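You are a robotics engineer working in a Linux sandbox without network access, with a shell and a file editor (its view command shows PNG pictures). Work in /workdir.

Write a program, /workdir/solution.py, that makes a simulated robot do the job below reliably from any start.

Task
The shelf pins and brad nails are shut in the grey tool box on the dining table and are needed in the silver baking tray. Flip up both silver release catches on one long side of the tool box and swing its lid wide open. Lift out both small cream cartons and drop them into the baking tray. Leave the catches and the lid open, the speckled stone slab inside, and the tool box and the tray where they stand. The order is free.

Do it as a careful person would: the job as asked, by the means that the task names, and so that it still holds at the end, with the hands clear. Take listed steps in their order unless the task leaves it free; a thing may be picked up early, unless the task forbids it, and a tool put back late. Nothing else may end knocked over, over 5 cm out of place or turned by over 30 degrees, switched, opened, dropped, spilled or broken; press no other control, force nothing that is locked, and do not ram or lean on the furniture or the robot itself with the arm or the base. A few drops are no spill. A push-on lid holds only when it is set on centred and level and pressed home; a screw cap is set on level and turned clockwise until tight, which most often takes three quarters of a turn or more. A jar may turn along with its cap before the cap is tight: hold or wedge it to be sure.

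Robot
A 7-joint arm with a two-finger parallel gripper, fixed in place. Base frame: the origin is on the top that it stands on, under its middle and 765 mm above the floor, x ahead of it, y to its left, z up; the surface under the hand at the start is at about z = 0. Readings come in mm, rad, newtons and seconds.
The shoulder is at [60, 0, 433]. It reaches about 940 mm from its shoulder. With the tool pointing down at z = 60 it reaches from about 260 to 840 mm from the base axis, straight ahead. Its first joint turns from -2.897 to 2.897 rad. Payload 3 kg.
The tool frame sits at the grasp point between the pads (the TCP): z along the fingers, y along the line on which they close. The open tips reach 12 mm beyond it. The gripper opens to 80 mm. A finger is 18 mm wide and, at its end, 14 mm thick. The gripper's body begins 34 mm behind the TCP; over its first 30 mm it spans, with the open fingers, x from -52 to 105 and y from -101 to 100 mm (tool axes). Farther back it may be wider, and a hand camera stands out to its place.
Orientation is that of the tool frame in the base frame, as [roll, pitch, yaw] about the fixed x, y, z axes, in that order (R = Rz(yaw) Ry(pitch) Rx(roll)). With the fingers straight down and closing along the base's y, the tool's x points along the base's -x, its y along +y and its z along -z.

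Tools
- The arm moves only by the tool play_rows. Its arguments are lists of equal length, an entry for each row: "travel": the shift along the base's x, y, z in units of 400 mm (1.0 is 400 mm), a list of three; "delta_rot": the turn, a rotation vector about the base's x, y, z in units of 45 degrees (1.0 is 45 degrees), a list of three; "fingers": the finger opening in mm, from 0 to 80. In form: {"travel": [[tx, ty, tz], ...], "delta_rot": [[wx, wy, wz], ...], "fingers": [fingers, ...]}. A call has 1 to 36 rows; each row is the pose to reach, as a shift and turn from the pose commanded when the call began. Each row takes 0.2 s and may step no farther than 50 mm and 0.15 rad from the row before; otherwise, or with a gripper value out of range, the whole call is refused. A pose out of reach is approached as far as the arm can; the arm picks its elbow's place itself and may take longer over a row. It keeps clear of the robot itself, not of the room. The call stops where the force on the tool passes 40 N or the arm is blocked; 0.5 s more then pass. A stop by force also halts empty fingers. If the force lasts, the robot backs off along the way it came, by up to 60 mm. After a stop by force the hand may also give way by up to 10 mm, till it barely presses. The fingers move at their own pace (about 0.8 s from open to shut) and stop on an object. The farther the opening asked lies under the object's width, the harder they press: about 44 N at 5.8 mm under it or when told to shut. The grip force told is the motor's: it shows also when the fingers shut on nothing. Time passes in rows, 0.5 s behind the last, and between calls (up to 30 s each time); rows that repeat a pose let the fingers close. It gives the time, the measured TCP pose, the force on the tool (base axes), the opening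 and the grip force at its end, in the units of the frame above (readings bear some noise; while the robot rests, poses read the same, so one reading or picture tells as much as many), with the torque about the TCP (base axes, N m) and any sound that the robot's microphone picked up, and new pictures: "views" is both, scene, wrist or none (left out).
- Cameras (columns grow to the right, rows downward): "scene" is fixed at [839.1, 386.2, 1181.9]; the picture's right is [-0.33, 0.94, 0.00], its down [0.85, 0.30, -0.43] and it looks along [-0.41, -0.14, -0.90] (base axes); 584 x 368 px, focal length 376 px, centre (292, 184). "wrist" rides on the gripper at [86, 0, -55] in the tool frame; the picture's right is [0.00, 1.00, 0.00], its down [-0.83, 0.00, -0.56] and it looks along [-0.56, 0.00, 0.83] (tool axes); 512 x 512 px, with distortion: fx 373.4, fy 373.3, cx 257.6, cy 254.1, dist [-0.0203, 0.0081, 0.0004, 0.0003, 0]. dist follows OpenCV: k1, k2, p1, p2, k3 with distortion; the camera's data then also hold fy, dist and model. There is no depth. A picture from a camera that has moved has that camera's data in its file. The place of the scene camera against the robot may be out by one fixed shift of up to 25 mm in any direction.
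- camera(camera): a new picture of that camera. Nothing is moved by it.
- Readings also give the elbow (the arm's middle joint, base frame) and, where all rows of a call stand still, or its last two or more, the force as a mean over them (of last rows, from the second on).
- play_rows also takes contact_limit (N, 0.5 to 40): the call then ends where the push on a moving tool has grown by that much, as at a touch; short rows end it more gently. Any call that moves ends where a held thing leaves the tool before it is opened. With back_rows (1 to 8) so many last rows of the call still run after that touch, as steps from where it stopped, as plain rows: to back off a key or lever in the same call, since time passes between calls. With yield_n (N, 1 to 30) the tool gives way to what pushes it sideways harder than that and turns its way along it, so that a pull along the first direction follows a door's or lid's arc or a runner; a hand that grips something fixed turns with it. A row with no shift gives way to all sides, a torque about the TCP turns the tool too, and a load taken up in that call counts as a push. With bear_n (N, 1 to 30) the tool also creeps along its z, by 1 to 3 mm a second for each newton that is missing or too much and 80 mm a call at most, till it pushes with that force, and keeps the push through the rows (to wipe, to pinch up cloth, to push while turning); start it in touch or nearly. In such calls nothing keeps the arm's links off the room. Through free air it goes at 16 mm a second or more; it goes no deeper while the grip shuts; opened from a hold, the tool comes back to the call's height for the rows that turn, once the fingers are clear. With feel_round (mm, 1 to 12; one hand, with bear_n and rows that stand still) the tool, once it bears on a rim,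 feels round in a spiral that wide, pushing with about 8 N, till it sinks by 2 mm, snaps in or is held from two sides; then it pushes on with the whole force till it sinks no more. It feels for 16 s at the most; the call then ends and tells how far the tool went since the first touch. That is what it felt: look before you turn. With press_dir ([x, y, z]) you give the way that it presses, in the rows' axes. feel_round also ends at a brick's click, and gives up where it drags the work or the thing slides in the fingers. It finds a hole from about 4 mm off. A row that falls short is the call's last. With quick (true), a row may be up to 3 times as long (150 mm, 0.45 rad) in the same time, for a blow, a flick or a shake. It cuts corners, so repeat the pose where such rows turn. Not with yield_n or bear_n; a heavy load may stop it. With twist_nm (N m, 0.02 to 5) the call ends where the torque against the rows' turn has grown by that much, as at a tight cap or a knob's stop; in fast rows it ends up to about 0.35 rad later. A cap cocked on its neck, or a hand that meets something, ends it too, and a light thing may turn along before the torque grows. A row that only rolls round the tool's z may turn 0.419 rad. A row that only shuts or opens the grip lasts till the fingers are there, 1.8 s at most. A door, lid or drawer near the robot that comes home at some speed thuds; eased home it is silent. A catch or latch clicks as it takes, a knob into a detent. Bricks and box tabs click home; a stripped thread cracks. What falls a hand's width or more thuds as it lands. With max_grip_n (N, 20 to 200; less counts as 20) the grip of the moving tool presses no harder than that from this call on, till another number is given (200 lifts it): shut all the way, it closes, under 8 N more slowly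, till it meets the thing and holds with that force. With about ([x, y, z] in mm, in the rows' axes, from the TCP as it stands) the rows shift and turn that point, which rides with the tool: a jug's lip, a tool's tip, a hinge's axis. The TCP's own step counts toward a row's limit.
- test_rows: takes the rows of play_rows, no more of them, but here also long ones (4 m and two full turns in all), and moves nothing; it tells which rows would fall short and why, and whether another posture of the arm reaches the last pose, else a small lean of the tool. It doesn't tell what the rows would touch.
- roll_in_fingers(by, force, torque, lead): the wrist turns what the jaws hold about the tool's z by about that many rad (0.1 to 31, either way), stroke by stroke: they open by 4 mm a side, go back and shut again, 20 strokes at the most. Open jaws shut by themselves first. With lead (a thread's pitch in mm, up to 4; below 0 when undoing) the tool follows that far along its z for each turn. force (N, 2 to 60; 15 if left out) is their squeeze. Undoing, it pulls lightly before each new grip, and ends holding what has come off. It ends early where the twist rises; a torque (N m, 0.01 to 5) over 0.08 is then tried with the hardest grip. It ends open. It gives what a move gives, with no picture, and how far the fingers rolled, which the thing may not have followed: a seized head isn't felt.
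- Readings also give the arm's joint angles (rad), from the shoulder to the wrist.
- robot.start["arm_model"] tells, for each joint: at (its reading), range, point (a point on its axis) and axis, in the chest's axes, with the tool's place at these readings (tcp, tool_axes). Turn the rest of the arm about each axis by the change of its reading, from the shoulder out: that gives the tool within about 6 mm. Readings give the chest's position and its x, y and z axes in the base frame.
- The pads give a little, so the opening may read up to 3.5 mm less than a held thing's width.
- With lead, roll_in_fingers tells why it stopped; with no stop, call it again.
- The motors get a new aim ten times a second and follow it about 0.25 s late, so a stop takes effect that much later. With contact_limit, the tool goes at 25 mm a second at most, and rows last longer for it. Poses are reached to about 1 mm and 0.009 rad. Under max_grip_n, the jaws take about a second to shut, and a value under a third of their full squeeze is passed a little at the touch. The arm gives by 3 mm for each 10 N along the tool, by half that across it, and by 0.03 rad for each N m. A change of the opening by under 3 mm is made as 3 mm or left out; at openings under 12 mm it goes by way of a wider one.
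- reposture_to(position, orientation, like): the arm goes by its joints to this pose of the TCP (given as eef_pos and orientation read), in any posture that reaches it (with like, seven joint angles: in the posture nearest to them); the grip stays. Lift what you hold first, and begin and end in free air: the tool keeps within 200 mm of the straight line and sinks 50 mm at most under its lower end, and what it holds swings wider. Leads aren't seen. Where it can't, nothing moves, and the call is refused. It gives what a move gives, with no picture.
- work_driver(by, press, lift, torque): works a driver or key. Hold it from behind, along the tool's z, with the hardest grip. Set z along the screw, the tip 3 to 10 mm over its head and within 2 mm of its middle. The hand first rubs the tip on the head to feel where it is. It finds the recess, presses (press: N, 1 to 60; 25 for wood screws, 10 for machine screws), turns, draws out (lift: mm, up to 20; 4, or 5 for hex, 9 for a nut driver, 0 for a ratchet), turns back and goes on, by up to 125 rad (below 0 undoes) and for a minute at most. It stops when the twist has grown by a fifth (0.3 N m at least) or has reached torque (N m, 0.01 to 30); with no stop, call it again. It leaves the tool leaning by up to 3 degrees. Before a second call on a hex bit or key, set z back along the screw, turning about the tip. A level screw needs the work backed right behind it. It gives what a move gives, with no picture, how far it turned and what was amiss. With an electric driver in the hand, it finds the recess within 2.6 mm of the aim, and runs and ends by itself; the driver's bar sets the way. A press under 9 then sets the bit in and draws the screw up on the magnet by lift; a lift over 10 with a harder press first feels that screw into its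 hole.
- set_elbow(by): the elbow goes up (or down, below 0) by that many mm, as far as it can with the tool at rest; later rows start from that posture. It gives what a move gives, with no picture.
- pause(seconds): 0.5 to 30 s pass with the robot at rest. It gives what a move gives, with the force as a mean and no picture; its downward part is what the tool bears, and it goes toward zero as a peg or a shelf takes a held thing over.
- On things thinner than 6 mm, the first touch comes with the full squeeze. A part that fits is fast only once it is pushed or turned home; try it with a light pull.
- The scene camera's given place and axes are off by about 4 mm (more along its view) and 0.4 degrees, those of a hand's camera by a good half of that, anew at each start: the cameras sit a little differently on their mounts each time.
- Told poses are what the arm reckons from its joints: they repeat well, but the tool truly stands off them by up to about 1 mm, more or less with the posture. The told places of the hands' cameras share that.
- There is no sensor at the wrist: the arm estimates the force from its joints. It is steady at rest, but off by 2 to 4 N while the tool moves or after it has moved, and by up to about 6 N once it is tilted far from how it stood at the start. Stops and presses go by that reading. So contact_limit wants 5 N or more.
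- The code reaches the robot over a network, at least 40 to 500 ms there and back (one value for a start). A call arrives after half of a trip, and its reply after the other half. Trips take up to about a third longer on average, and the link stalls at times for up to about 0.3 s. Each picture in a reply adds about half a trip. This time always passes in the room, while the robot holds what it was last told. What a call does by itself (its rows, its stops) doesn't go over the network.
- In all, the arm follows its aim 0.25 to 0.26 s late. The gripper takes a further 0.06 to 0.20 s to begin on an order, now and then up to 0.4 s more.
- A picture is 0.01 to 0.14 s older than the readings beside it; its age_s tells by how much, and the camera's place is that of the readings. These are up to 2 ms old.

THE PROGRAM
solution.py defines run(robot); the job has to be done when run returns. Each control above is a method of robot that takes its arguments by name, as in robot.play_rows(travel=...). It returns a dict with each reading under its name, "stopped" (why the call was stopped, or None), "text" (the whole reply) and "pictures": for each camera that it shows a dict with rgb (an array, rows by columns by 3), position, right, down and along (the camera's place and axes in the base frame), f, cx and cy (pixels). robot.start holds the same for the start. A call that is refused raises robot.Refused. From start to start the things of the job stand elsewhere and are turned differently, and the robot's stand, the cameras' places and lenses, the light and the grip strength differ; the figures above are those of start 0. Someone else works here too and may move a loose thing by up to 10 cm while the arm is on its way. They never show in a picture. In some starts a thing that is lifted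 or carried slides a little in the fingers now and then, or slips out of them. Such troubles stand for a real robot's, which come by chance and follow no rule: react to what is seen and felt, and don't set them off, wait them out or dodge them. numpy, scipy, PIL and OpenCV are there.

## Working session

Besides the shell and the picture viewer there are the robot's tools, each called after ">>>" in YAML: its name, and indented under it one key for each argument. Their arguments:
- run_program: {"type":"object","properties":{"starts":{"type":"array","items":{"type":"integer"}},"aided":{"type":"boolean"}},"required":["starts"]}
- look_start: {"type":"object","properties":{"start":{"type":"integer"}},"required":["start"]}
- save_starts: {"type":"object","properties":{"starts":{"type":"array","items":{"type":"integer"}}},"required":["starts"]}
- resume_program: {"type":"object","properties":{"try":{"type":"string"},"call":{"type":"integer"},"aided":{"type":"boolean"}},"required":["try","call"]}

Start 0 reads:
t: 0.0
eef_pos: [377.3, 246.1, 518.4]
orientation: [-3.142, 0.0, -3.142]
force: [0.0, 0.0, 0.0]
torque: [0.0, 0.0, 0.0]
finger_gap: 80.0
finger_force: 0.0
joint angles: [0.675, -0.497, -0.014, 2.342, -0.007, 1.297, 0.665]
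elbow: [-0.1, -50.0, 750.1]
chest position: [-0.1, -0.0, 433.0]
chest axes: [[1.0, -0.0002, 0.0], [0.0002, 1.0, 0.0], [0.0, 0.0, 1.0]]
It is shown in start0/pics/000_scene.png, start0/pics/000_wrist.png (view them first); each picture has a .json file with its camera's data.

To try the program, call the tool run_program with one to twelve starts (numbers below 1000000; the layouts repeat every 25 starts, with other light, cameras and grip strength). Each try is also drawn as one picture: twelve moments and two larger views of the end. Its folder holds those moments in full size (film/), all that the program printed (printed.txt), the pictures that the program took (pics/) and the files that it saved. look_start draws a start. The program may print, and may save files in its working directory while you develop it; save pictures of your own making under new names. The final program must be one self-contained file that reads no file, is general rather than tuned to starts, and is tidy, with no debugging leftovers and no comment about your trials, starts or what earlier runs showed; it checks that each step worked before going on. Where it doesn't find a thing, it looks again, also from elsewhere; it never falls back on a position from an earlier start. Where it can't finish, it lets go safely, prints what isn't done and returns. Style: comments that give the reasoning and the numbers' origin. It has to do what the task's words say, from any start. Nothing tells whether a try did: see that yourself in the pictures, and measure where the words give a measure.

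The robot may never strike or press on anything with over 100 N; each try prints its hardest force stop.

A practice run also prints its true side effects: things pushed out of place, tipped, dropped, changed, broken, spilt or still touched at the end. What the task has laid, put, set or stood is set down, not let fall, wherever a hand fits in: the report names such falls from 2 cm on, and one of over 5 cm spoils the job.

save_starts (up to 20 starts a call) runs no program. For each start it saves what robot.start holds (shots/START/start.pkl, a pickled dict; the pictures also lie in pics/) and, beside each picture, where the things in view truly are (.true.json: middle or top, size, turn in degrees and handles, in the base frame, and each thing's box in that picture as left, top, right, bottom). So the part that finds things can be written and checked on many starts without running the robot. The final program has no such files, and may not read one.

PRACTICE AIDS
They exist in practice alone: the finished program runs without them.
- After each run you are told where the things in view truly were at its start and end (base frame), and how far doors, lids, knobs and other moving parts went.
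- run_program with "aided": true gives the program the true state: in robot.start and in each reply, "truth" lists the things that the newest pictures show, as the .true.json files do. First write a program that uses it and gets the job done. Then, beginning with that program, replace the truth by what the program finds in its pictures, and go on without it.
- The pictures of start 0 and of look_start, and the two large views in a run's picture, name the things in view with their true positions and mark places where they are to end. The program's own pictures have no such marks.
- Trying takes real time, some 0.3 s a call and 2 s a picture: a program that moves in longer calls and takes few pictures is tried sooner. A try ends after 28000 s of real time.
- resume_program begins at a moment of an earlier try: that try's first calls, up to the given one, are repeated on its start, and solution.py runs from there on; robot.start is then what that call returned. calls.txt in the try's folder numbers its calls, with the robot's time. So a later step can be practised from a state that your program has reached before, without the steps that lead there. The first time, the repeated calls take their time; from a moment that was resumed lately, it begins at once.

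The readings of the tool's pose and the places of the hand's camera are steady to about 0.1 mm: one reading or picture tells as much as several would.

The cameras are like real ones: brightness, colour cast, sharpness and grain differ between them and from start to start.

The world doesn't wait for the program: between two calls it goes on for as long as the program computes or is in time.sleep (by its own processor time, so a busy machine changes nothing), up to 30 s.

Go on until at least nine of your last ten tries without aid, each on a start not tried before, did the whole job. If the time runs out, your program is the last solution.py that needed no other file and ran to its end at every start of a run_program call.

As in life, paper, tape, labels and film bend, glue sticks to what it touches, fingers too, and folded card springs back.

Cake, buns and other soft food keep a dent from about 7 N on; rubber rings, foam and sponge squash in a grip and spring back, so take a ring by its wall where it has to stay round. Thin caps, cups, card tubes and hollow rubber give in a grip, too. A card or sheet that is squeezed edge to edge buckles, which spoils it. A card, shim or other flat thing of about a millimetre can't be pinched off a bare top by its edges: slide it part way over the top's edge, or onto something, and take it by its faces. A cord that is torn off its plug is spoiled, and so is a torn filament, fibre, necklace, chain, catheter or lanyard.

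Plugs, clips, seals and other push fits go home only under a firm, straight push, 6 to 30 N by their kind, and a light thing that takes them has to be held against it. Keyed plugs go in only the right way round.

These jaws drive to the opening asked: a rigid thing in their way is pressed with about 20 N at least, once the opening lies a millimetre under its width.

```bash
cd /workdir && ls -laR . | head -50 && cat start0/pics/*.json && python3 -c "import cv2, scipy, numpy; print(cv2.__version__, scipy.__version__, numpy.__version__)"; nproc; free -g
```

```text
.:
total 16
drwxr-xr-x  4 agent agent 4096 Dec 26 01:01 .
drwxr-xr-x 22 root  root  4096 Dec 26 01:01 ..
drwxr-xr-x  2 agent agent 4096 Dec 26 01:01 pics
drwxr-xr-x  3 agent agent 4096 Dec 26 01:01 start0

./pics:
total 8
drwxr-xr-x 2 agent agent 4096 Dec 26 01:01 .
drwxr-xr-x 4 agent agent 4096 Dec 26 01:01 ..

./start0:
total 12
drwxr-xr-x 3 agent agent 4096 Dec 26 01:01 .
drwxr-xr-x 4 agent agent 4096 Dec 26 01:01 ..
drwxr-xr-x 2 agent agent 4096 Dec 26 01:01 pics

./start0/pics:
total 648
drwxr-xr-x 2 agent agent   4096 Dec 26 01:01 .
drwxr-xr-x 3 agent agent   4096 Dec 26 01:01 ..
-rw-r--r-- 1 agent agent    196 Jan  1  1970 000_scene.json
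-rw-r--r-- 1 agent agent 364938 Jan  1  1970 000_scene.png
-rw-r--r-- 1 agent agent    267 Jan  1  1970 000_wrist.json
-rw-r--r-- 1 agent agent 277041 Jan  1  1970 000_wrist.png
{"position": [839.1, 386.2, 1181.9], "right": [-0.3274, 0.9449, 0.0], "down": [0.8515, 0.2951, -0.4334], "along": [-0.4095, -0.1419, -0.9012], "f": 375.8, "cx": 292.0, "cy": 184.0, "age_s": 0.123}{"position": [290.8, 245.8, 571.6], "right": [0.0006, 1.0, 0.0016], "down": [0.8272, -0.0013, 0.562], "along": [0.562, 0.001, -0.8272], "f": 373.4, "cx": 257.6, "cy": 254.1, "fy": 373.3, "dist": [-0.0203, 0.0081, 0.0004, 0.0003, 0], "model": "radial", "age_s": 0.029}4.12.0 1.16.1 2.3.5
2
               total        used        free      shared  buff/cache   available
Mem:               3           0           3           0           0           3
Swap:              0           0           0
```

View /workdir/start0/pics/000_scene.png

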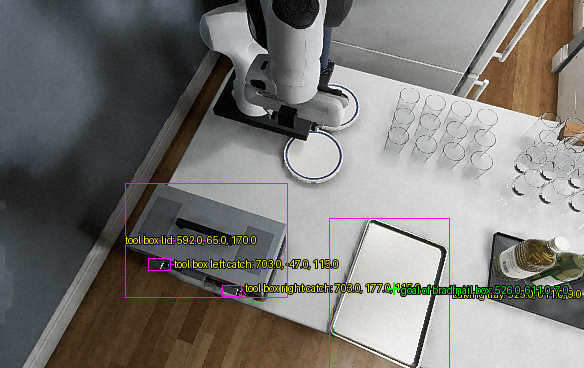

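View /workdir/start0/pics/000_wrist.png

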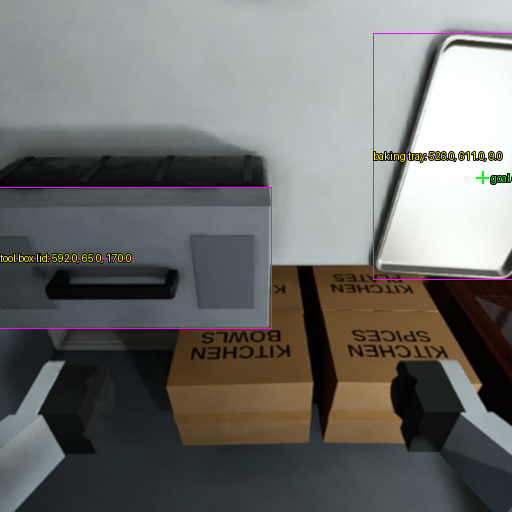

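>>> save_starts:
  starts: [0,1,2,3,4,5,6,7,8,9,10,11,12,13,14,15,16,17,18,19]

```text
shots/0: start.pkl, pics/000_scene.true.json, pics/000_wrist.true.json
shots/1: start.pkl, pics/000_scene.true.json, pics/000_wrist.true.json
shots/2: start.pkl, pics/000_scene.true.json, pics/000_wrist.true.json
shots/3: start.pkl, pics/000_scene.true.json, pics/000_wrist.true.json
shots/4: start.pkl, pics/000_scene.true.json, pics/000_wrist.true.json
shots/5: start.pkl, pics/000_scene.true.json, pics/000_wrist.true.json
shots/6: start.pkl, pics/000_scene.true.json, pics/000_wrist.true.json
shots/7: start.pkl, pics/000_scene.true.json, pics/000_wrist.true.json
shots/8: start.pkl, pics/000_scene.true.json, pics/000_wrist.true.json
shots/9: start.pkl, pics/000_scene.true.json, pics/000_wrist.true.json
shots/10: start.pkl, pics/000_scene.true.json, pics/000_wrist.true.json
shots/11: start.pkl, pics/000_scene.true.json, pics/000_wrist.true.json
shots/12: start.pkl, pics/000_scene.true.json, pics/000_wrist.true.json
shots/13: start.pkl, pics/000_scene.true.json, pics/000_wrist.true.json
shots/14: start.pkl, pics/000_scene.true.json, pics/000_wrist.true.json
shots/15: start.pkl, pics/000_scene.true.json, pics/000_wrist.true.json
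shots/16: start.pkl, pics/000_scene.true.json, pics/000_wrist.true.json
shots/17: start.pkl, pics/000_scene.true.json, pics/000_wrist.true.json
shots/18: start.pkl, pics/000_scene.true.json, pics/000_wrist.true.json
shots/19: start.pkl, pics/000_scene.true.json, pics/000_wrist.true.json
```

>>> save_starts:
  starts: [20,21,22,23,24]

```text
shots/20: start.pkl, pics/000_scene.true.json, pics/000_wrist.true.json
shots/21: start.pkl, pics/000_scene.true.json, pics/000_wrist.true.json
shots/22: start.pkl, pics/000_scene.true.json, pics/000_wrist.true.json
shots/23: start.pkl, pics/000_scene.true.json, pics/000_wrist.true.json
shots/24: start.pkl, pics/000_scene.true.json, pics/000_wrist.true.json
```

```bash
cd /workdir && ls -R shots/0; cat shots/0/pics/*.true.json; echo; python3 -c "
import pickle
d=pickle.load(open('shots/0/start.pkl','rb'))
for k,v in d.items():
    if k=='pictures':
        for c,p in v.items():
            print(c,{a:(b if a!='rgb' else b.shape) for a,b in p.items()})
    else: print(k,repr(v))
"
```

```text
shots/0:
pics
start.pkl

shots/0/pics:
000_scene.json
000_scene.png
000_scene.true.json
000_wrist.json
000_wrist.png
000_wrist.true.json
{"time_s": 0.0, "things": [{"name": "tool box left catch", "centre": [703.0, -47.0, 115.0], "handles": [[706.0, -47.0, 131.0]], "moves": "turns", "axis": [0.0, 1.0, 0.0], "pivot": [693.0, -47.0, 91.0], "now": 0.0, "shut_open": [0.0, 100.0], "box": [148, 258, 170, 270]}, {"name": "tool box right catch", "centre": [703.0, 177.0, 115.0], "handles": [[706.0, 177.0, 131.0]], "moves": "turns", "axis": [0.0, 1.0, 0.0], "pivot": [694.0, 177.0, 91.0], "now": 0.0, "shut_open": [0.0, 100.0], "box": [222, 285, 241, 296]}, {"name": "tool box lid", "centre": [592.0, 65.0, 170.0], "handles": [[700.0, 65.0, 133.0]], "moves":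 "turns", "axis": [0.0, -1.0, 0.0], "pivot": [488.0, 65.0, 125.0], "now": -0.0, "shut_open": [0.0, 105.0], "box": [125, 183, 287, 297]}, {"name": "baking tray", "centre": [526.0, 611.0, 9.0], "size": [390.0, 270.0, 18.0], "yaw": -4.0, "tilt": 0, "foot_top_z": [0.0, 18.0], "box": [329, 218, 449, 368]}]}{"time_s": 0.0, "things": [{"name": "tool box left catch", "centre": [703.0, -47.0, 115.0], "handles": [[706.0, -47.0, 131.0]], "moves": "turns", "axis": [0.0, 1.0, 0.0], "pivot": [693.0, -47.0, 91.0], "now": 0.0, "shut_open": [0.0, 100.0]}, {"name": "tool box right catch", "centre": [703.0, 177.0, 115.0], "handles": [[706.0, 177.0, 131.0]], "moves": "turns", "axis": [0.0, 1.0, 0.0], "pivot": [694.0, 177.0, 91.0], "now": 0.0, "shut_open": [0.0, 100.0]}, {"name": "tool box lid", "centre": [592.0, 65.0, 170.0], "handles": [[700.0, 65.0, 133.0]], "moves": "turns", "axis": [0.0, -1.0, 0.0], "pivot": [488.0, 65.0, 125.0], "now": -0.0, "shut_open": [0.0, 105.0], "box": [-2, 187, 271, 328]}, {"name": "baking tray", "centre": [526.0, 611.0, 9.0], "size": [390.0, 270.0, 18.0], "yaw": -4.0, "tilt": 0, "foot_top_z": [0.0, 18.0], "box": [373, 33, 517, 279]}]}
stopped None
text 't: 0.0\neef_pos: [377.3, 246.1, 518.4]\norientation: [-3.142, 0.0, -3.142]\nforce: [0.0, 0.0, 0.0]\ntorque: [0.0, 0.0, 0.0]\nfinger_gap: 80.0\nfinger_force: 0.0\njoint angles: [0.675, -0.497, -0.014, 2.342, -0.007, 1.297, 0.665]\nelbow: [-0.1, -50.0, 750.1]\nchest position: [-0.1, -0.0, 433.0]\nchest axes: [[1.0, -0.0002, 0.0], [0.0002, 1.0, 0.0], [0.0, 0.0, 1.0]]'
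t 0.0
eef_pos [377.3, 246.1, 518.4]
orientation [-3.142, 0.0, -3.142]
force [0.0, 0.0, 0.0]
torque [0.0, 0.0, 0.0]
finger_gap 80.0
finger_force 0.0
joint angles [0.675, -0.497, -0.014, 2.342, -0.007, 1.297, 0.665]
elbow [-0.1, -50.0, 750.1]
chest position [-0.1, -0.0, 433.0]
chest axes [[1.0, -0.0002, 0.0], [0.0002, 1.0, 0.0], [0.0, 0.0, 1.0]]
scene {'position': array([ 839.1,  386.2, 1181.9]), 'right': array([-0.3274,  0.9449,  0.    ]), 'down': array([ 0.8515,  0.2951, -0.4334]), 'along': array([-0.4095, -0.1419, -0.9012]), 'f': 375.8, 'cx': 292.0, 'cy': 184.0, 'age_s': 0.123, 'rgb': (368, 584, 3)}
wrist {'position': array([290.8, 245.8, 571.6]), 'right': array([6.0e-04, 1.0e+00, 1.6e-03]), 'down': array([ 0.8272, -0.0013,  0.562 ]), 'along': array([ 0.562 ,  0.001 , -0.8272]), 'f': 373.4, 'cx': 257.6, 'cy': 254.1, 'fy': 373.3, 'dist': array([-0.0203,  0.0081,  0.0004,  0.0003,  0.    ]), 'model': 'radial', 'age_s': 0.029, 'rgb': (512, 512, 3)}
arm_model {'at': [0.67597, -0.49777, -0.01379, 2.34241, -0.00611, 1.29661, 0.66514], 'range': [[-2.86234, 2.86234], [-1.72788, 1.72788], [-2.86234, 2.86234], [0.10472, 3.03687], [-2.86234, 2.86234], [-0.57596, 3.12414], [-3.64774, 2.07694]], 'point': [[60.0, 0.0, 0.0], [60.0, 0.0, 0.0], [-57.7, -94.4, 277.7], [-0.4, -49.9, 317.1], [308.2, 191.7, 292.6], [308.2, 191.7, 292.6], [377.4, 246.2, 185.6]], 'axis': [[0.0, 0.0, 1.0], [-0.6257, 0.7801, 0.0], [-0.3724, -0.2987, 0.8787], [-0.6162, 0.7876, 0.0066], [0.7571, 0.5946, -0.2706], [-0.6175, 0.7866, 0.0007], [-0.0002, 0.0007, -1.0]], 'slides': [False, False, False, False, False, False, False], 'tcp': [377.4, 246.2, 85.6], 'tool_axes': [[-1.0, -0.0005, 0.0002], [-0.0005, 1.0, 0.0007], [-0.0002, 0.0007, -1.0]]}
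```

```bash
cd /workdir && python3 -c "
import pickle,json,numpy as np
from PIL import Image
for s in range(25):
    d=pickle.load(open(f'shots/{s}/start.pkl','rb'))
    print(s,d['eef_pos'],d['orientation'],d['pictures']['scene']['position'],d['pictures']['scene']['f'],d['pictures']['scene']['rgb'].shape)
    t=json.load(open(f'shots/{s}/pics/000_scene.true.json'))
    print('   ',t)
" | cut -c1-1200 | head -30
python3 -c "
import pickle,numpy as np
from PIL import Image,ImageDraw
import os
os.makedirs('/workdir/v',exist_ok=True)
for g in range(3):
    W=Image.new('RGB',(584*3,368*3))
    for i in range(9):
        s=g*9+i
        if s>24: break
        d=pickle.load(open(f'/workdir/shots/{s}/start.pkl','rb'))
        im=Image.fromarray(d['pictures']['scene']['rgb'])
        ImageDraw.Draw(im).text((5,5),str(s),fill=(255,0,0))
        W.paste(im,((i%3)*584,(i//3)*368))
    W.save(f'/workdir/v/scenes{g}.png')
"
```

```text
0 [377.3, 246.1, 518.4] [-3.142, 0.0, -3.142] [ 839.1  386.2 1181.9] 375.8 (368, 584, 3)
    {'time_s': 0.0, 'things': [{'name': 'tool box left catch', 'centre': [703.0, -47.0, 115.0], 'handles': [[706.0, -47.0, 131.0]], 'moves': 'turns', 'axis': [0.0, 1.0, 0.0], 'pivot': [693.0, -47.0, 91.0], 'now': 0.0, 'shut_open': [0.0, 100.0], 'box': [148, 258, 170, 270]}, {'name': 'tool box right catch', 'centre': [703.0, 177.0, 115.0], 'handles': [[706.0, 177.0, 131.0]], 'moves': 'turns', 'axis': [0.0, 1.0, 0.0], 'pivot': [694.0, 177.0, 91.0], 'now': 0.0, 'shut_open': [0.0, 100.0], 'box': [222, 285, 241, 296]}, {'name': 'tool box lid', 'centre': [592.0, 65.0, 170.0], 'handles': [[700.0, 65.0, 133.0]], 'moves': 'turns', 'axis': [0.0, -1.0, 0.0], 'pivot': [488.0, 65.0, 125.0], 'now': -0.0, 'shut_open': [0.0, 105.0], 'box': [125, 183, 287, 297]}, {'name': 'baking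 tray', 'centre': [526.0, 611.0, 9.0], 'size': [390.0, 270.0, 18.0], 'yaw': -4.0, 'tilt': 0, 'foot_top_z': [0.0, 18.0], 'box': [329, 218, 449, 368]}]}
1 [212.4, 419.1, 557.2] [-3.14, 0.0, 3.141] [ 474.1  727.3 1232.7] 368.3 (368, 584, 3)
    {'time_s': 0.0, 'things': [{'name': 'tool box left catch', 'centre': [603.0, 86.0, 115.0], 'handles': [[606.0, 86.0, 131.0]], 'moves': 'turns', 'axis': [0.0, 1.0, 0.0], 'pivot': [594.0, 86.0, 91.0], 'now': 0.0, 'shut_open': [0.0, 100.0], 'box': [187, 157, 197, 174]}, {'name': 'tool box right catch', 'centre': [603.0, 310.0, 115.0], 'handles': [[606.0, 310.0, 131.0]], 'moves': 'turns', 'axis': [0.0, 1.0, 0.0], 'pivot': [594.0, 310.0, 91.0], 'now': 0.0, 'shut_open': [0.0, 100.0], 'box': [204, 217, 215, 233]}, {'name': 'tool box lid', 'centre': [492.0, 198.0, 170.0], 'handles': [[600.0, 198.0, 133.0]], 'moves': 'turns', 'axis': [0.0, -1.0, 0.0], 'pivot': [388.0, 198.0, 125.0], 'now': -0.0, 'shut_open': [0.0, 105.0], 'box': [186, 116, 283, 249]}, {'name': 'baking tray', 'centre': [316.0, 657.0, 9.0], 'size': [390.0, 270.0, 18.0], 'yaw': 164.0, 'tilt': 0, 'foot_top_z': [0.0, 18.0], 'box': [270, 257, 403, 356]}]}
2 [231.0, 335.1, 525.9] [3.141, 0.0, 3.141] [ 715.5  491.3 1219.2] 404.2 (368, 584, 3)
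    {'time_s': 0.0, 'things': [{'name': 'tool box left catch', 'centre': [603.0, 86.0, 115.0], 'handles': [[606.0, 86.0, 131.0]], 'moves': 'turns', 'axis': [0.0, 1.0, 0.0], 'pivot': [594.0, 86.0, 91.0], 'now': 0.0, 'shut_open': [0.0, 100.0], 'box': [152, 263, 174, 275]}, {'name': 'tool box right catch', 'centre': [603.0, 310.0, 115.0], 'handles': [[606.0, 310.0, 131.0]], 'moves': 'turns', 'axis': [0.0, 1.0, 0.0], 'pivot': [594.0, 310.0, 91.0], 'now': 0.0, 'shut_open': [0.0, 100.0], 'box': [231, 288, 250, 299]}, {'name': 'tool box lid', 'centre': [492.0, 198.0, 170.0], 'handles': [[600.0, 198.0, 133.0]], 'moves': 'turns', 'axis': [0.0, -1.0, 0.0], 'pivot': [388.0, 198.0, 125.0], 'now': -0.0, 'shut_open': [0.0, 105.0], 'box': [127, 184, 296, 299]}, {'name': 'baking tray', 'centre': [410.0, 737.0, 9.0], 'size': [390.0, 270.0, 18.0], 'yaw': -2.0, 'tilt': 0, 'foot_top_z': [0.0, 18.0], 'box': [343, 208, 459, 361]}]}
3 [315.9, 244.0, 558.6] [-3.141, 0.0, -3.142] [ 615.5  291.2 1272.9] 452.5 (368, 584, 3)
    {'time_s': 0.0, 'things': [{'name': 'tool box left catch', 'centre': [662.0, 38.0, 115.0], 'handles': [[665.0, 38.0, 131.0]], 'moves': 'turns', 'axis': [0.0, 1.0, 0.0], 'pivot': [653.0, 38.0, 91.0], 'now': 0.0, 'shut_open': [0.0, 100.0], 'box': [188, 283, 209, 294]}, {'name': 'tool box right catch', 'centre': [662.0, 262.0, 115.0], 'handles': [[665.0, 262.0, 131.0]], 'moves': 'turns', 'axis': [0.0, 1.0, 0.0], 'pivot': [653.0, 262.0, 91.0], 'now': 0.0, 'shut_open': [0.0, 100.0], 'box': [279, 276, 296, 286]}, {'name': 'tool box lid', 'centre': [551.0, 150.0, 170.0], 'handles': [[659.0, 150.0, 133.0]], 'moves': 'turns', 'axis': [0.0, -1.0, 0.0], 'pivot': [447.0, 150.0, 125.0], 'now': -0.0, 'shut_open': [0.0, 105.0], 'box': [153, 190, 324, 288]}, {'name': 'baking tray', 'centre':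 [365.0, 619.0, 9.0], 'size': [390.0, 270.0, 18.0], 'yaw': 36.0, 'tilt': 0, 'foot_top_z': [0.0, 18.0], 'box': [328, 86, 486, 243]}]}
4 [420.2, 242.6, 494.1] [3.142, 0.0, 3.141] [ 418.2  189.3 1280.7] 461.7 (368, 584, 3)
    {'time_s': 0.0, 'things': [{'name': 'tool box left catch', 'centre': [653.0, -11.0, 115.0], 'handles': [[656.0, -11.0, 131.0]], 'moves': 'turns', 'axis': [0.0, 1.0, 0.0], 'pivot': [644.0, -11.0, 91.0], 'now': 0.0, 'shut_open': [0.0, 100.0], 'box': [363, 77, 381, 82]}, {'name': 'tool box right catch', 'centre': [653.0, 213.0, 115.0], 'handles': [[656.0, 213.0, 131.0]], 'moves': 'turns', 'axis': [0.0, 1.0, 0.0], 'pivot': [644.0, 213.0, 91.0], 'now': 0.0, 'shut_open': [0.0, 100.0], 'box': [274, 77, 290, 82]}, {'name': 'tool box lid', 'centre': [542.0, 101.0, 170.0], 'handles': [[650.0, 101.0, 133.0]], 'moves': 'turns', 'axis': [0.0, -1.0, 0.0], 'pivot': [438.0, 101.0, 125.0], 'now': -0.0, 'shut_open': [0.0, 105.0], 'box': [244, 79, 413, 167]}, {'name': 'baking tray', 'centre': [357.0, 641.0, 9.0], 'size': [390.0, 270.0, 18.0], 'yaw': -177.0, 'tilt': 0, 'foot_top_z': [0.0, 18.0], 'box': [73, 125, 180, 273]}]}
5 [411.4, -45.2, 511.6] [3.14, 0.0, -3.14] [ 699.1  481.1 1175.5] 345.2 (368, 584, 3)
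    {'time_s': 0.0, 'things': [{'name': 'tool box left catch', 'centre': [549.0, 38.0, 115.0], 'handles': [[552.0, 38.0, 131.0]], 'moves': 'turns', 'axis': [0.0, 1.0, 0.0], 'pivot': [540.0, 38.0, 91.0], 'now': 0.0, 'shut_open': [0.0, 100.0], 'box': [171, 237, 190, 249]}, {'name': 'tool box right catch', 'centre': [549.0, 262.0, 115.0], 'handles': [[552.0, 262.0, 131.0]], 'moves': 'turns', 'axis': [0.0, 1.0, 0.0], 'pivot': [540.0, 262.0, 91.0], 'now': 0.0, 'shut_open': [0.0, 100.0], 'box': [236, 266, 253, 278]}, {'name': 'tool box lid', 'centre': [438.0, 150.0, 170.0], 'handles': [[546.0, 150.0, 133.0]], 'moves': 'turns', 'axis': [0.0, -1.0, 0.0], 'pivot': [334.0, 150.0, 125.0], 'now': -0.0, 'shut_open': [0.0, 105.0], 'box': [152, 170, 299, 280]}, {'name': 'baking tray', 'centre': [445.0, 648.0, 9.0], 'size': [390.0, 270.0, 18.0], 'yaw': -3.0, 'tilt': 0, 'foot_top_z': [0.0, 18.0], 'box': [309, 230, 428, 368]}]}
6 [372.4, -84.7, 497.2] [3.141, 0.0, 3.141] [ 430.2  371.2 1200.3] 417.7 (368, 584, 3)
    {'time_s': 0.0, 'things': [{'name': 'tool box left catch', 'centre': [524.0, 38.0, 115.0], 'handles': [[527.0, 38.0, 131.0]], 'moves': 'turns', 'axis': [0.0, 1.0, 0.0], 'pivot': [515.0, 38.0, 91.0], 'now': 0.0, 'shut_open': [0.0, 100.0], 'box': [165, 227, 184, 243]}, {'name': 'tool box right catch', 'centre': [524.0, 262.0, 115.0], 'handles': [[527.0, 262.0, 131.0]], 'moves': 'turns', 'axis': [0.0, 1.0, 0.0], 'pivot': [515.0, 262.0, 91.0], 'now': 0.0, 'shut_open': [0.0, 100.0], 'box': [224, 291, 242, 308]}, {'name': 'tool box lid', 'centre': [413.0, 150.0, 170.0], 'handles': [[521.0, 150.0, 133.0]], 'moves': 'turns', 'axis': [0.0, -1.0, 0.0], 'pivot': [309.0, 150.0, 125.0], 'now': -0.0, 'shut_open': [0.0, 105.0], 'box': [150, 151, 320, 322]}, {'name': 'baking tray', 'centre':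 [333.0, 510.0, 9.0], 'size': [390.0, 270.0, 18.0], 'yaw': 178.0, 'tilt': 0, 'foot_top_z': [0.0, 18.0], 'box': [269, 234, 435, 368]}]}
7 [338.0, 427.5, 475.1] [3.141, 0.0, 3.141] [ 517.8  488.5 1236.8] 505.5 (368, 584, 3)
    {'time_s': 0.0, 'things': [{'name': 'tool box left catch', 'centre': [523.0, 38.0, 115.0], 'handles': [[526.0, 38.0, 131.0]], 'moves': 'turns', 'axis': [0.0, 1.0, 0.0], 'pivot': [514.0, 38.0, 91.0], 'now': 0.0, 'shut_open': [0.0, 100.0], 'box': [123, 183, 148, 202]}, {'name': 'tool box right catch', 'centre': [523.0, 262.0, 115.0], 'handles': [[526.0, 262.0, 131.0]], 'moves': 'turns', 'axis': [0.0, 1.0, 0.0], 'pivot': [514.0, 262.0, 91.0], 'now': 0.0, 'shut_open': [0.0, 100.0], 'box': [197, 247, 221, 265]}, {'name': 'tool box lid', 'centre': [412.0, 150.0, 170.0], 'handles': [[520.0, 150.0, 133.0]], 'moves': 'turns', 'axis': [0.0, -1.0, 0.0], 'pivot': [308.0, 150.0, 125.0], 'now': -0.0, 'shut_open': [0.0, 105.0], 'box': [103, 93, 302, 278]}, {'name': 'baking tray', 'centre': [393.0, 594.0, 9.0], 'size': [390.0, 270.0, 18.0], 'yaw': 22.0, 'tilt': 0, 'foot_top_z': [0.0, 18.0], 'box': [281, 219, 434, 368]}]}
8 [343.9, -175.0, 568.1] [-3.141, 0.0, -3.141] [ 454.2  508.1 1251.6] 409.9 (368, 584, 3)
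    {'time_s': 0.0, 'things': [{'name': 'tool box left catch', 'centre': [603.0, -24.0, 115.0], 'handles': [[606.0, -24.0, 131.0]], 'moves': 'turns', 'axis': [0.0, 1.0, 0.0], 'pivot': [593.0, -24.0, 91.0], 'now': 0.0, 'shut_open': [0.0, 100.0], 'box': [177, 146, 187, 165]}, {'name': 'tool box right catch', 'centre': [603.0, 200.0, 115.0], 'handles': [[606.0, 200.0, 131.0]], 'moves': 'turns', 'axis': [0.0, 1.0, 0.0], 'pivot': [594.0, 200.0, 91.0], 'now': 0.0, 'shut_open': [0.0, 100.0], 'box': [196, 216, 207, 234]}, {'name': 'tool box lid', 'centre': [492.0, 88.0, 170.0], 'handles': [[600.0, 88.0, 133.0]], 'moves': 'turns', 'axis': [0.0, -1.0, 0.0], 'pivot': [388.0, 88.0, 125.0], 'now': -0.0, 'shut_open': [0.0, 105.0], 'box': [175, 100, 284, 253]}, {'name': 'baking tray', 'centre': [296.0, 539.0, 9.0], 'size': [390.0, 270.0, 18.0], 'yaw': 1.0, 'tilt': 0, 'foot_top_z': [0.0, 18.0], 'box': [267, 244, 424, 368]}]}
9 [517.8, 10.4, 485.3] [3.141, 0.0, -3.141] [ 326.8  573.1 1280.7] 376.9 (368, 584, 3)
    {'time_s': 0.0, 'things': [{'name': 'tool box left catch', 'centre': [510.0, 38.0, 115.0], 'handles': [[513.0, 38.0, 131.0]], 'moves': 'turns', 'axis': [0.0, 1.0, 0.0], 'pivot': [501.0, 38.0, 91.0], 'now': 0.0, 'shut_open': [0.0, 100.0], 'box': [204, 96, 211, 114]}, {'name': 'tool box right catch', 'centre': [510.0, 262.0, 115.0], 'handles': [[513.0, 262.0, 131.0]], 'moves': 'turns', 'axis': [0.0, 1.0, 0.0], 'pivot': [501.0, 262.0, 91.0], 'now': 0.0, 'shut_open': [0.0, 100.0], 'box': [212, 162, 219, 178]}, {'name': 'tool box lid', 'centre': [399.0, 150.0, 170.0], 'handles': [[507.0, 150.0, 133.0]], 'moves': 'turns', 'axis': [0.0, -1.0, 0.0], 'pivot': [295.0, 150.0, 125.0], 'now': -0.0, 'shut_open': [0.0, 105.0], 'box': [205, 61, 288, 196]}, {'name': 'baking tray', 'centre': [170.0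, 635.0, 9.0], 'size': [390.0, 270.0, 18.0], 'yaw': -87.0, 'tilt': 0, 'foot_top_z': [0.0, 18.0], 'box': [289, 205, 396, 341]}]}
10 [357.6, 161.1, 469.4] [-3.14, 0.003, -3.135] [ 596.3  325.6 1233.5] 505.5 (368, 584, 3)
    {'time_s': 0.0, 'things': [{'name': 'tool box left catch', 'centre': [608.0, 38.0, 115.0], 'handles': [[611.0, 38.0, 131.0]], 'moves': 'turns', 'axis': [0.0, 1.0, 0.0], 'pivot': [599.0, 38.0, 91.0], 'now': 0.0, 'shut_open': [0.0, 100.0], 'box': [151, 239, 177, 250]}, {'name': 'tool box right catch', 'centre': [608.0, 262.0, 115.0], 'handles': [[611.0, 262.0, 131.0]], 'moves': 'turns', 'axis': [0.0, 1.0, 0.0], 'pivot': [599.0, 262.0, 91.0], 'now': 0.0, 'shut_open': [0.0, 100.0], 'box': [254, 254, 276, 266]}, {'name': 'tool box lid', 'centre': [497.0, 150.0, 170.0], 'handles': [[605.0, 150.0, 133.0]], 'moves': 'turns', 'axis': [0.0, -1.0, 0.0], 'pivot': [393.0, 150.0, 125.0], 'now': -0.0, 'shut_open': [0.0, 105.0], 'box': [116, 138, 320, 261]}, {'name': 'baking tray', 'centre': [395.0, 607.0, 9.0], 'size': [390.0, 270.0, 18.0], 'yaw': -83.0, 'tilt': 0, 'foot_top_z': [0.0, 18.0], 'box': [341, 137, 505, 252]}, {'name': 'tool box', 'centre': [495.0, 150.0, 62.0], 'size': [400.0, 200.0, 123.0], 'yaw': 90.0, 'tilt': 0, 'foot_top_z': [0.0, 123.0]}]}
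11 [189.8, -401.3, 466.4] [-3.142, 0.0, 3.141] [ 423.2  -94.5 1327. ] 391.7 (368, 584, 3)
    {'time_s': 0.0, 'things': [{'name': 'tool box left catch', 'centre': [377.0, -323.0, 115.0], 'handles': [[379.0, -325.0, 131.0]], 'moves': 'turns', 'axis': [0.71, 0.71, 0.0], 'pivot': [370.0, -316.0, 91.0], 'now': 0.0, 'shut_open': [0.0, 100.0], 'box': [263, 280, 277, 294]}, {'name': 'tool box right catch', 'centre': [535.0, -165.0, 115.0], 'handles': [[537.0, -167.0, 131.0]], 'moves': 'turns', 'axis': [0.71, 0.71, 0.0], 'pivot': [529.0, -158.0, 91.0], 'now': 0.0, 'shut_open': [0.0, 100.0], 'box': [322, 234, 336, 247]}, {'name': 'tool box lid', 'centre': [378.0, -165.0, 170.0], 'handles': [[454.0, -242.0, 133.0]], 'moves': 'turns', 'axis': [-0.71, -0.71, 0.0], 'pivot': [304.0, -92.0, 125.0], 'now': -0.0, 'shut_open': [0.0, 105.0], 'box': [200, 166, 351, 305]}, {'name': 'baking tray', 'centre': [712.0, 310.0, 9.0], 'size': [390.0, 270.0, 18.0], 'yaw': -50.0, 'tilt': 0, 'foot_top_z': [0.0, 18.0], 'box': [331, 39, 457, 172]}]}
12 [249.4, -483.3, 480.5] [3.141, 0.0, 3.142] [ 588.2   31.2 1326.9] 505.5 (368, 584, 3)
    {'time_s': 0.0, 'things': [{'name': 'tool box left catch', 'centre': [381.0, -327.0, 115.0], 'handles': [[383.0, -329.0, 131.0]], 'moves': 'turns', 'axis': [0.71, 0.71, 0.0], 'pivot': [374.0, -321.0, 91.0], 'now': 0.0, 'shut_open': [0.0, 100.0], 'box': [122, 205, 145, 221]}, {'name': 'tool box right catch', 'centre': [540.0, -169.0, 115.0], 'handles': [[542.0, -171.0, 131.0]], 'moves': 'turns', 'axis': [0.71, 0.71, 0.0], 'pivot': [533.0, -162.0, 91.0], 'now': 0.0, 'shut_open': [0.0, 100.0], 'box': [198, 260, 219, 275]}, {'name': 'tool box lid', 'centre': [382.0, -170.0, 170.0], 'handles': [[458.0, -246.0, 133.0]], 'moves': 'turns', 'axis': [-0.71, -0.71, 0.0], 'pivot':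 [308.0, -96.0, 125.0], 'now': -0.0, 'shut_open': [0.0, 105.0], 'box': [99, 116, 291, 285]}, {'name': 'baking tray', 'centre': [650.0, 251.0, 9.0], 'size': [390.0, 270.0, 18.0], 'yaw': 109.0, 'tilt': 0, 'foot_top_z': [0.0, 18.0], 'box': [295, 201, 475, 365]}]}
13 [243.6, 442.9, 520.9] [-3.14, 0.0, 3.142] [ 388.3  195.6 1253.3] 449.6 (368, 584, 3)
    {'time_s': 0.0, 'things': [{'name': 'tool box left catch', 'centre': [525.0, 38.0, 115.0], 'handles': [[528.0, 38.0, 131.0]], 'moves': 'turns', 'axis': [0.0, 1.0, 0.0], 'pivot': [516.0, 38.0, 91.0], 'now': 0.0, 'shut_open': [0.0, 100.0], 'box': [241, 308, 260, 320]}, {'name': 'tool box right catch', 'centre': [525.0, 262.0, 115.0], 'handles': [[528.0, 262.0, 131.0]], 'moves': 'turns', 'axis': [0.0, 1.0, 0.0], 'pivot': [516.0, 262.0, 91.0], 'now': 0.0, 'shut_open': [0.0, 100.0], 'box': [329, 281, 348, 292]}, {'name': 'tool box lid', 'centre': [414.0, 150.0, 170.0], 'handles': [[522.0, 150.0, 133.0]], 'moves': 'turns', 'axis': [0.0, -1.0, 0.0], 'pivot': [310.0, 150.0, 125.0], 'now': -0.0, 'shut_open': [0.0, 105.0], 'box': [188, 191, 374, 322]}, {'name': 'baking tray', 'centre': [335.0, 604.0, 9.0], 'size': [390.0, 270.0, 18.0], 'yaw': 19.0, 'tilt': 0, 'foot_top_z': [0.0, 18.0], 'box': [354, 125, 510, 262]}]}
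14 [275.7, 479.9, 486.8] [3.142, -0.002, 3.14] [ 741.   437.6 1166.9] 430.2 (368, 584, 3)
    {'time_s': 0.0, 'things': [{'name': 'tool box left catch', 'centre': [603.0, 173.0, 115.0], 'handles': [[606.0, 173.0, 131.0]], 'moves': 'turns', 'axis': [0.0, 1.0, 0.0], 'pivot': [594.0, 173.0, 91.0], 'now': 0.0, 'shut_open': [0.0, 100.0], 'box': [188, 303, 211, 315]}, {'name': 'tool box right catch', 'centre': [603.0, 397.0, 115.0], 'handles': [[606.0, 397.0, 131.0]], 'moves': 'turns', 'axis': [0.0, 1.0, 0.0], 'pivot': [594.0, 397.0, 91.0], 'now': 0.0, 'shut_open': [0.0, 100.0], 'box': [283, 321, 302, 332]}, {'name': 'tool box lid', 'centre': [492.0, 285.0, 170.0], 'handles': [[600.0, 285.0, 133.0]], 'moves': 'turns', 'axis': [0.0, -1.0, 0.0], 'pivot': [388.0, 285.0, 125.0], 'now': -0.0, 'shut_open': [0.0, 105.0], 'box': [159, 213, 343, 328]}, {'name': 'baking tray', 'centre': [341.0, 634.0, 9.0], 'size': [390.0, 270.0, 18.0], 'yaw': 180.0, 'tilt': 0, 'foot_top_z': [0.0, 18.0], 'box': [336, 182, 445, 332]}]}
```

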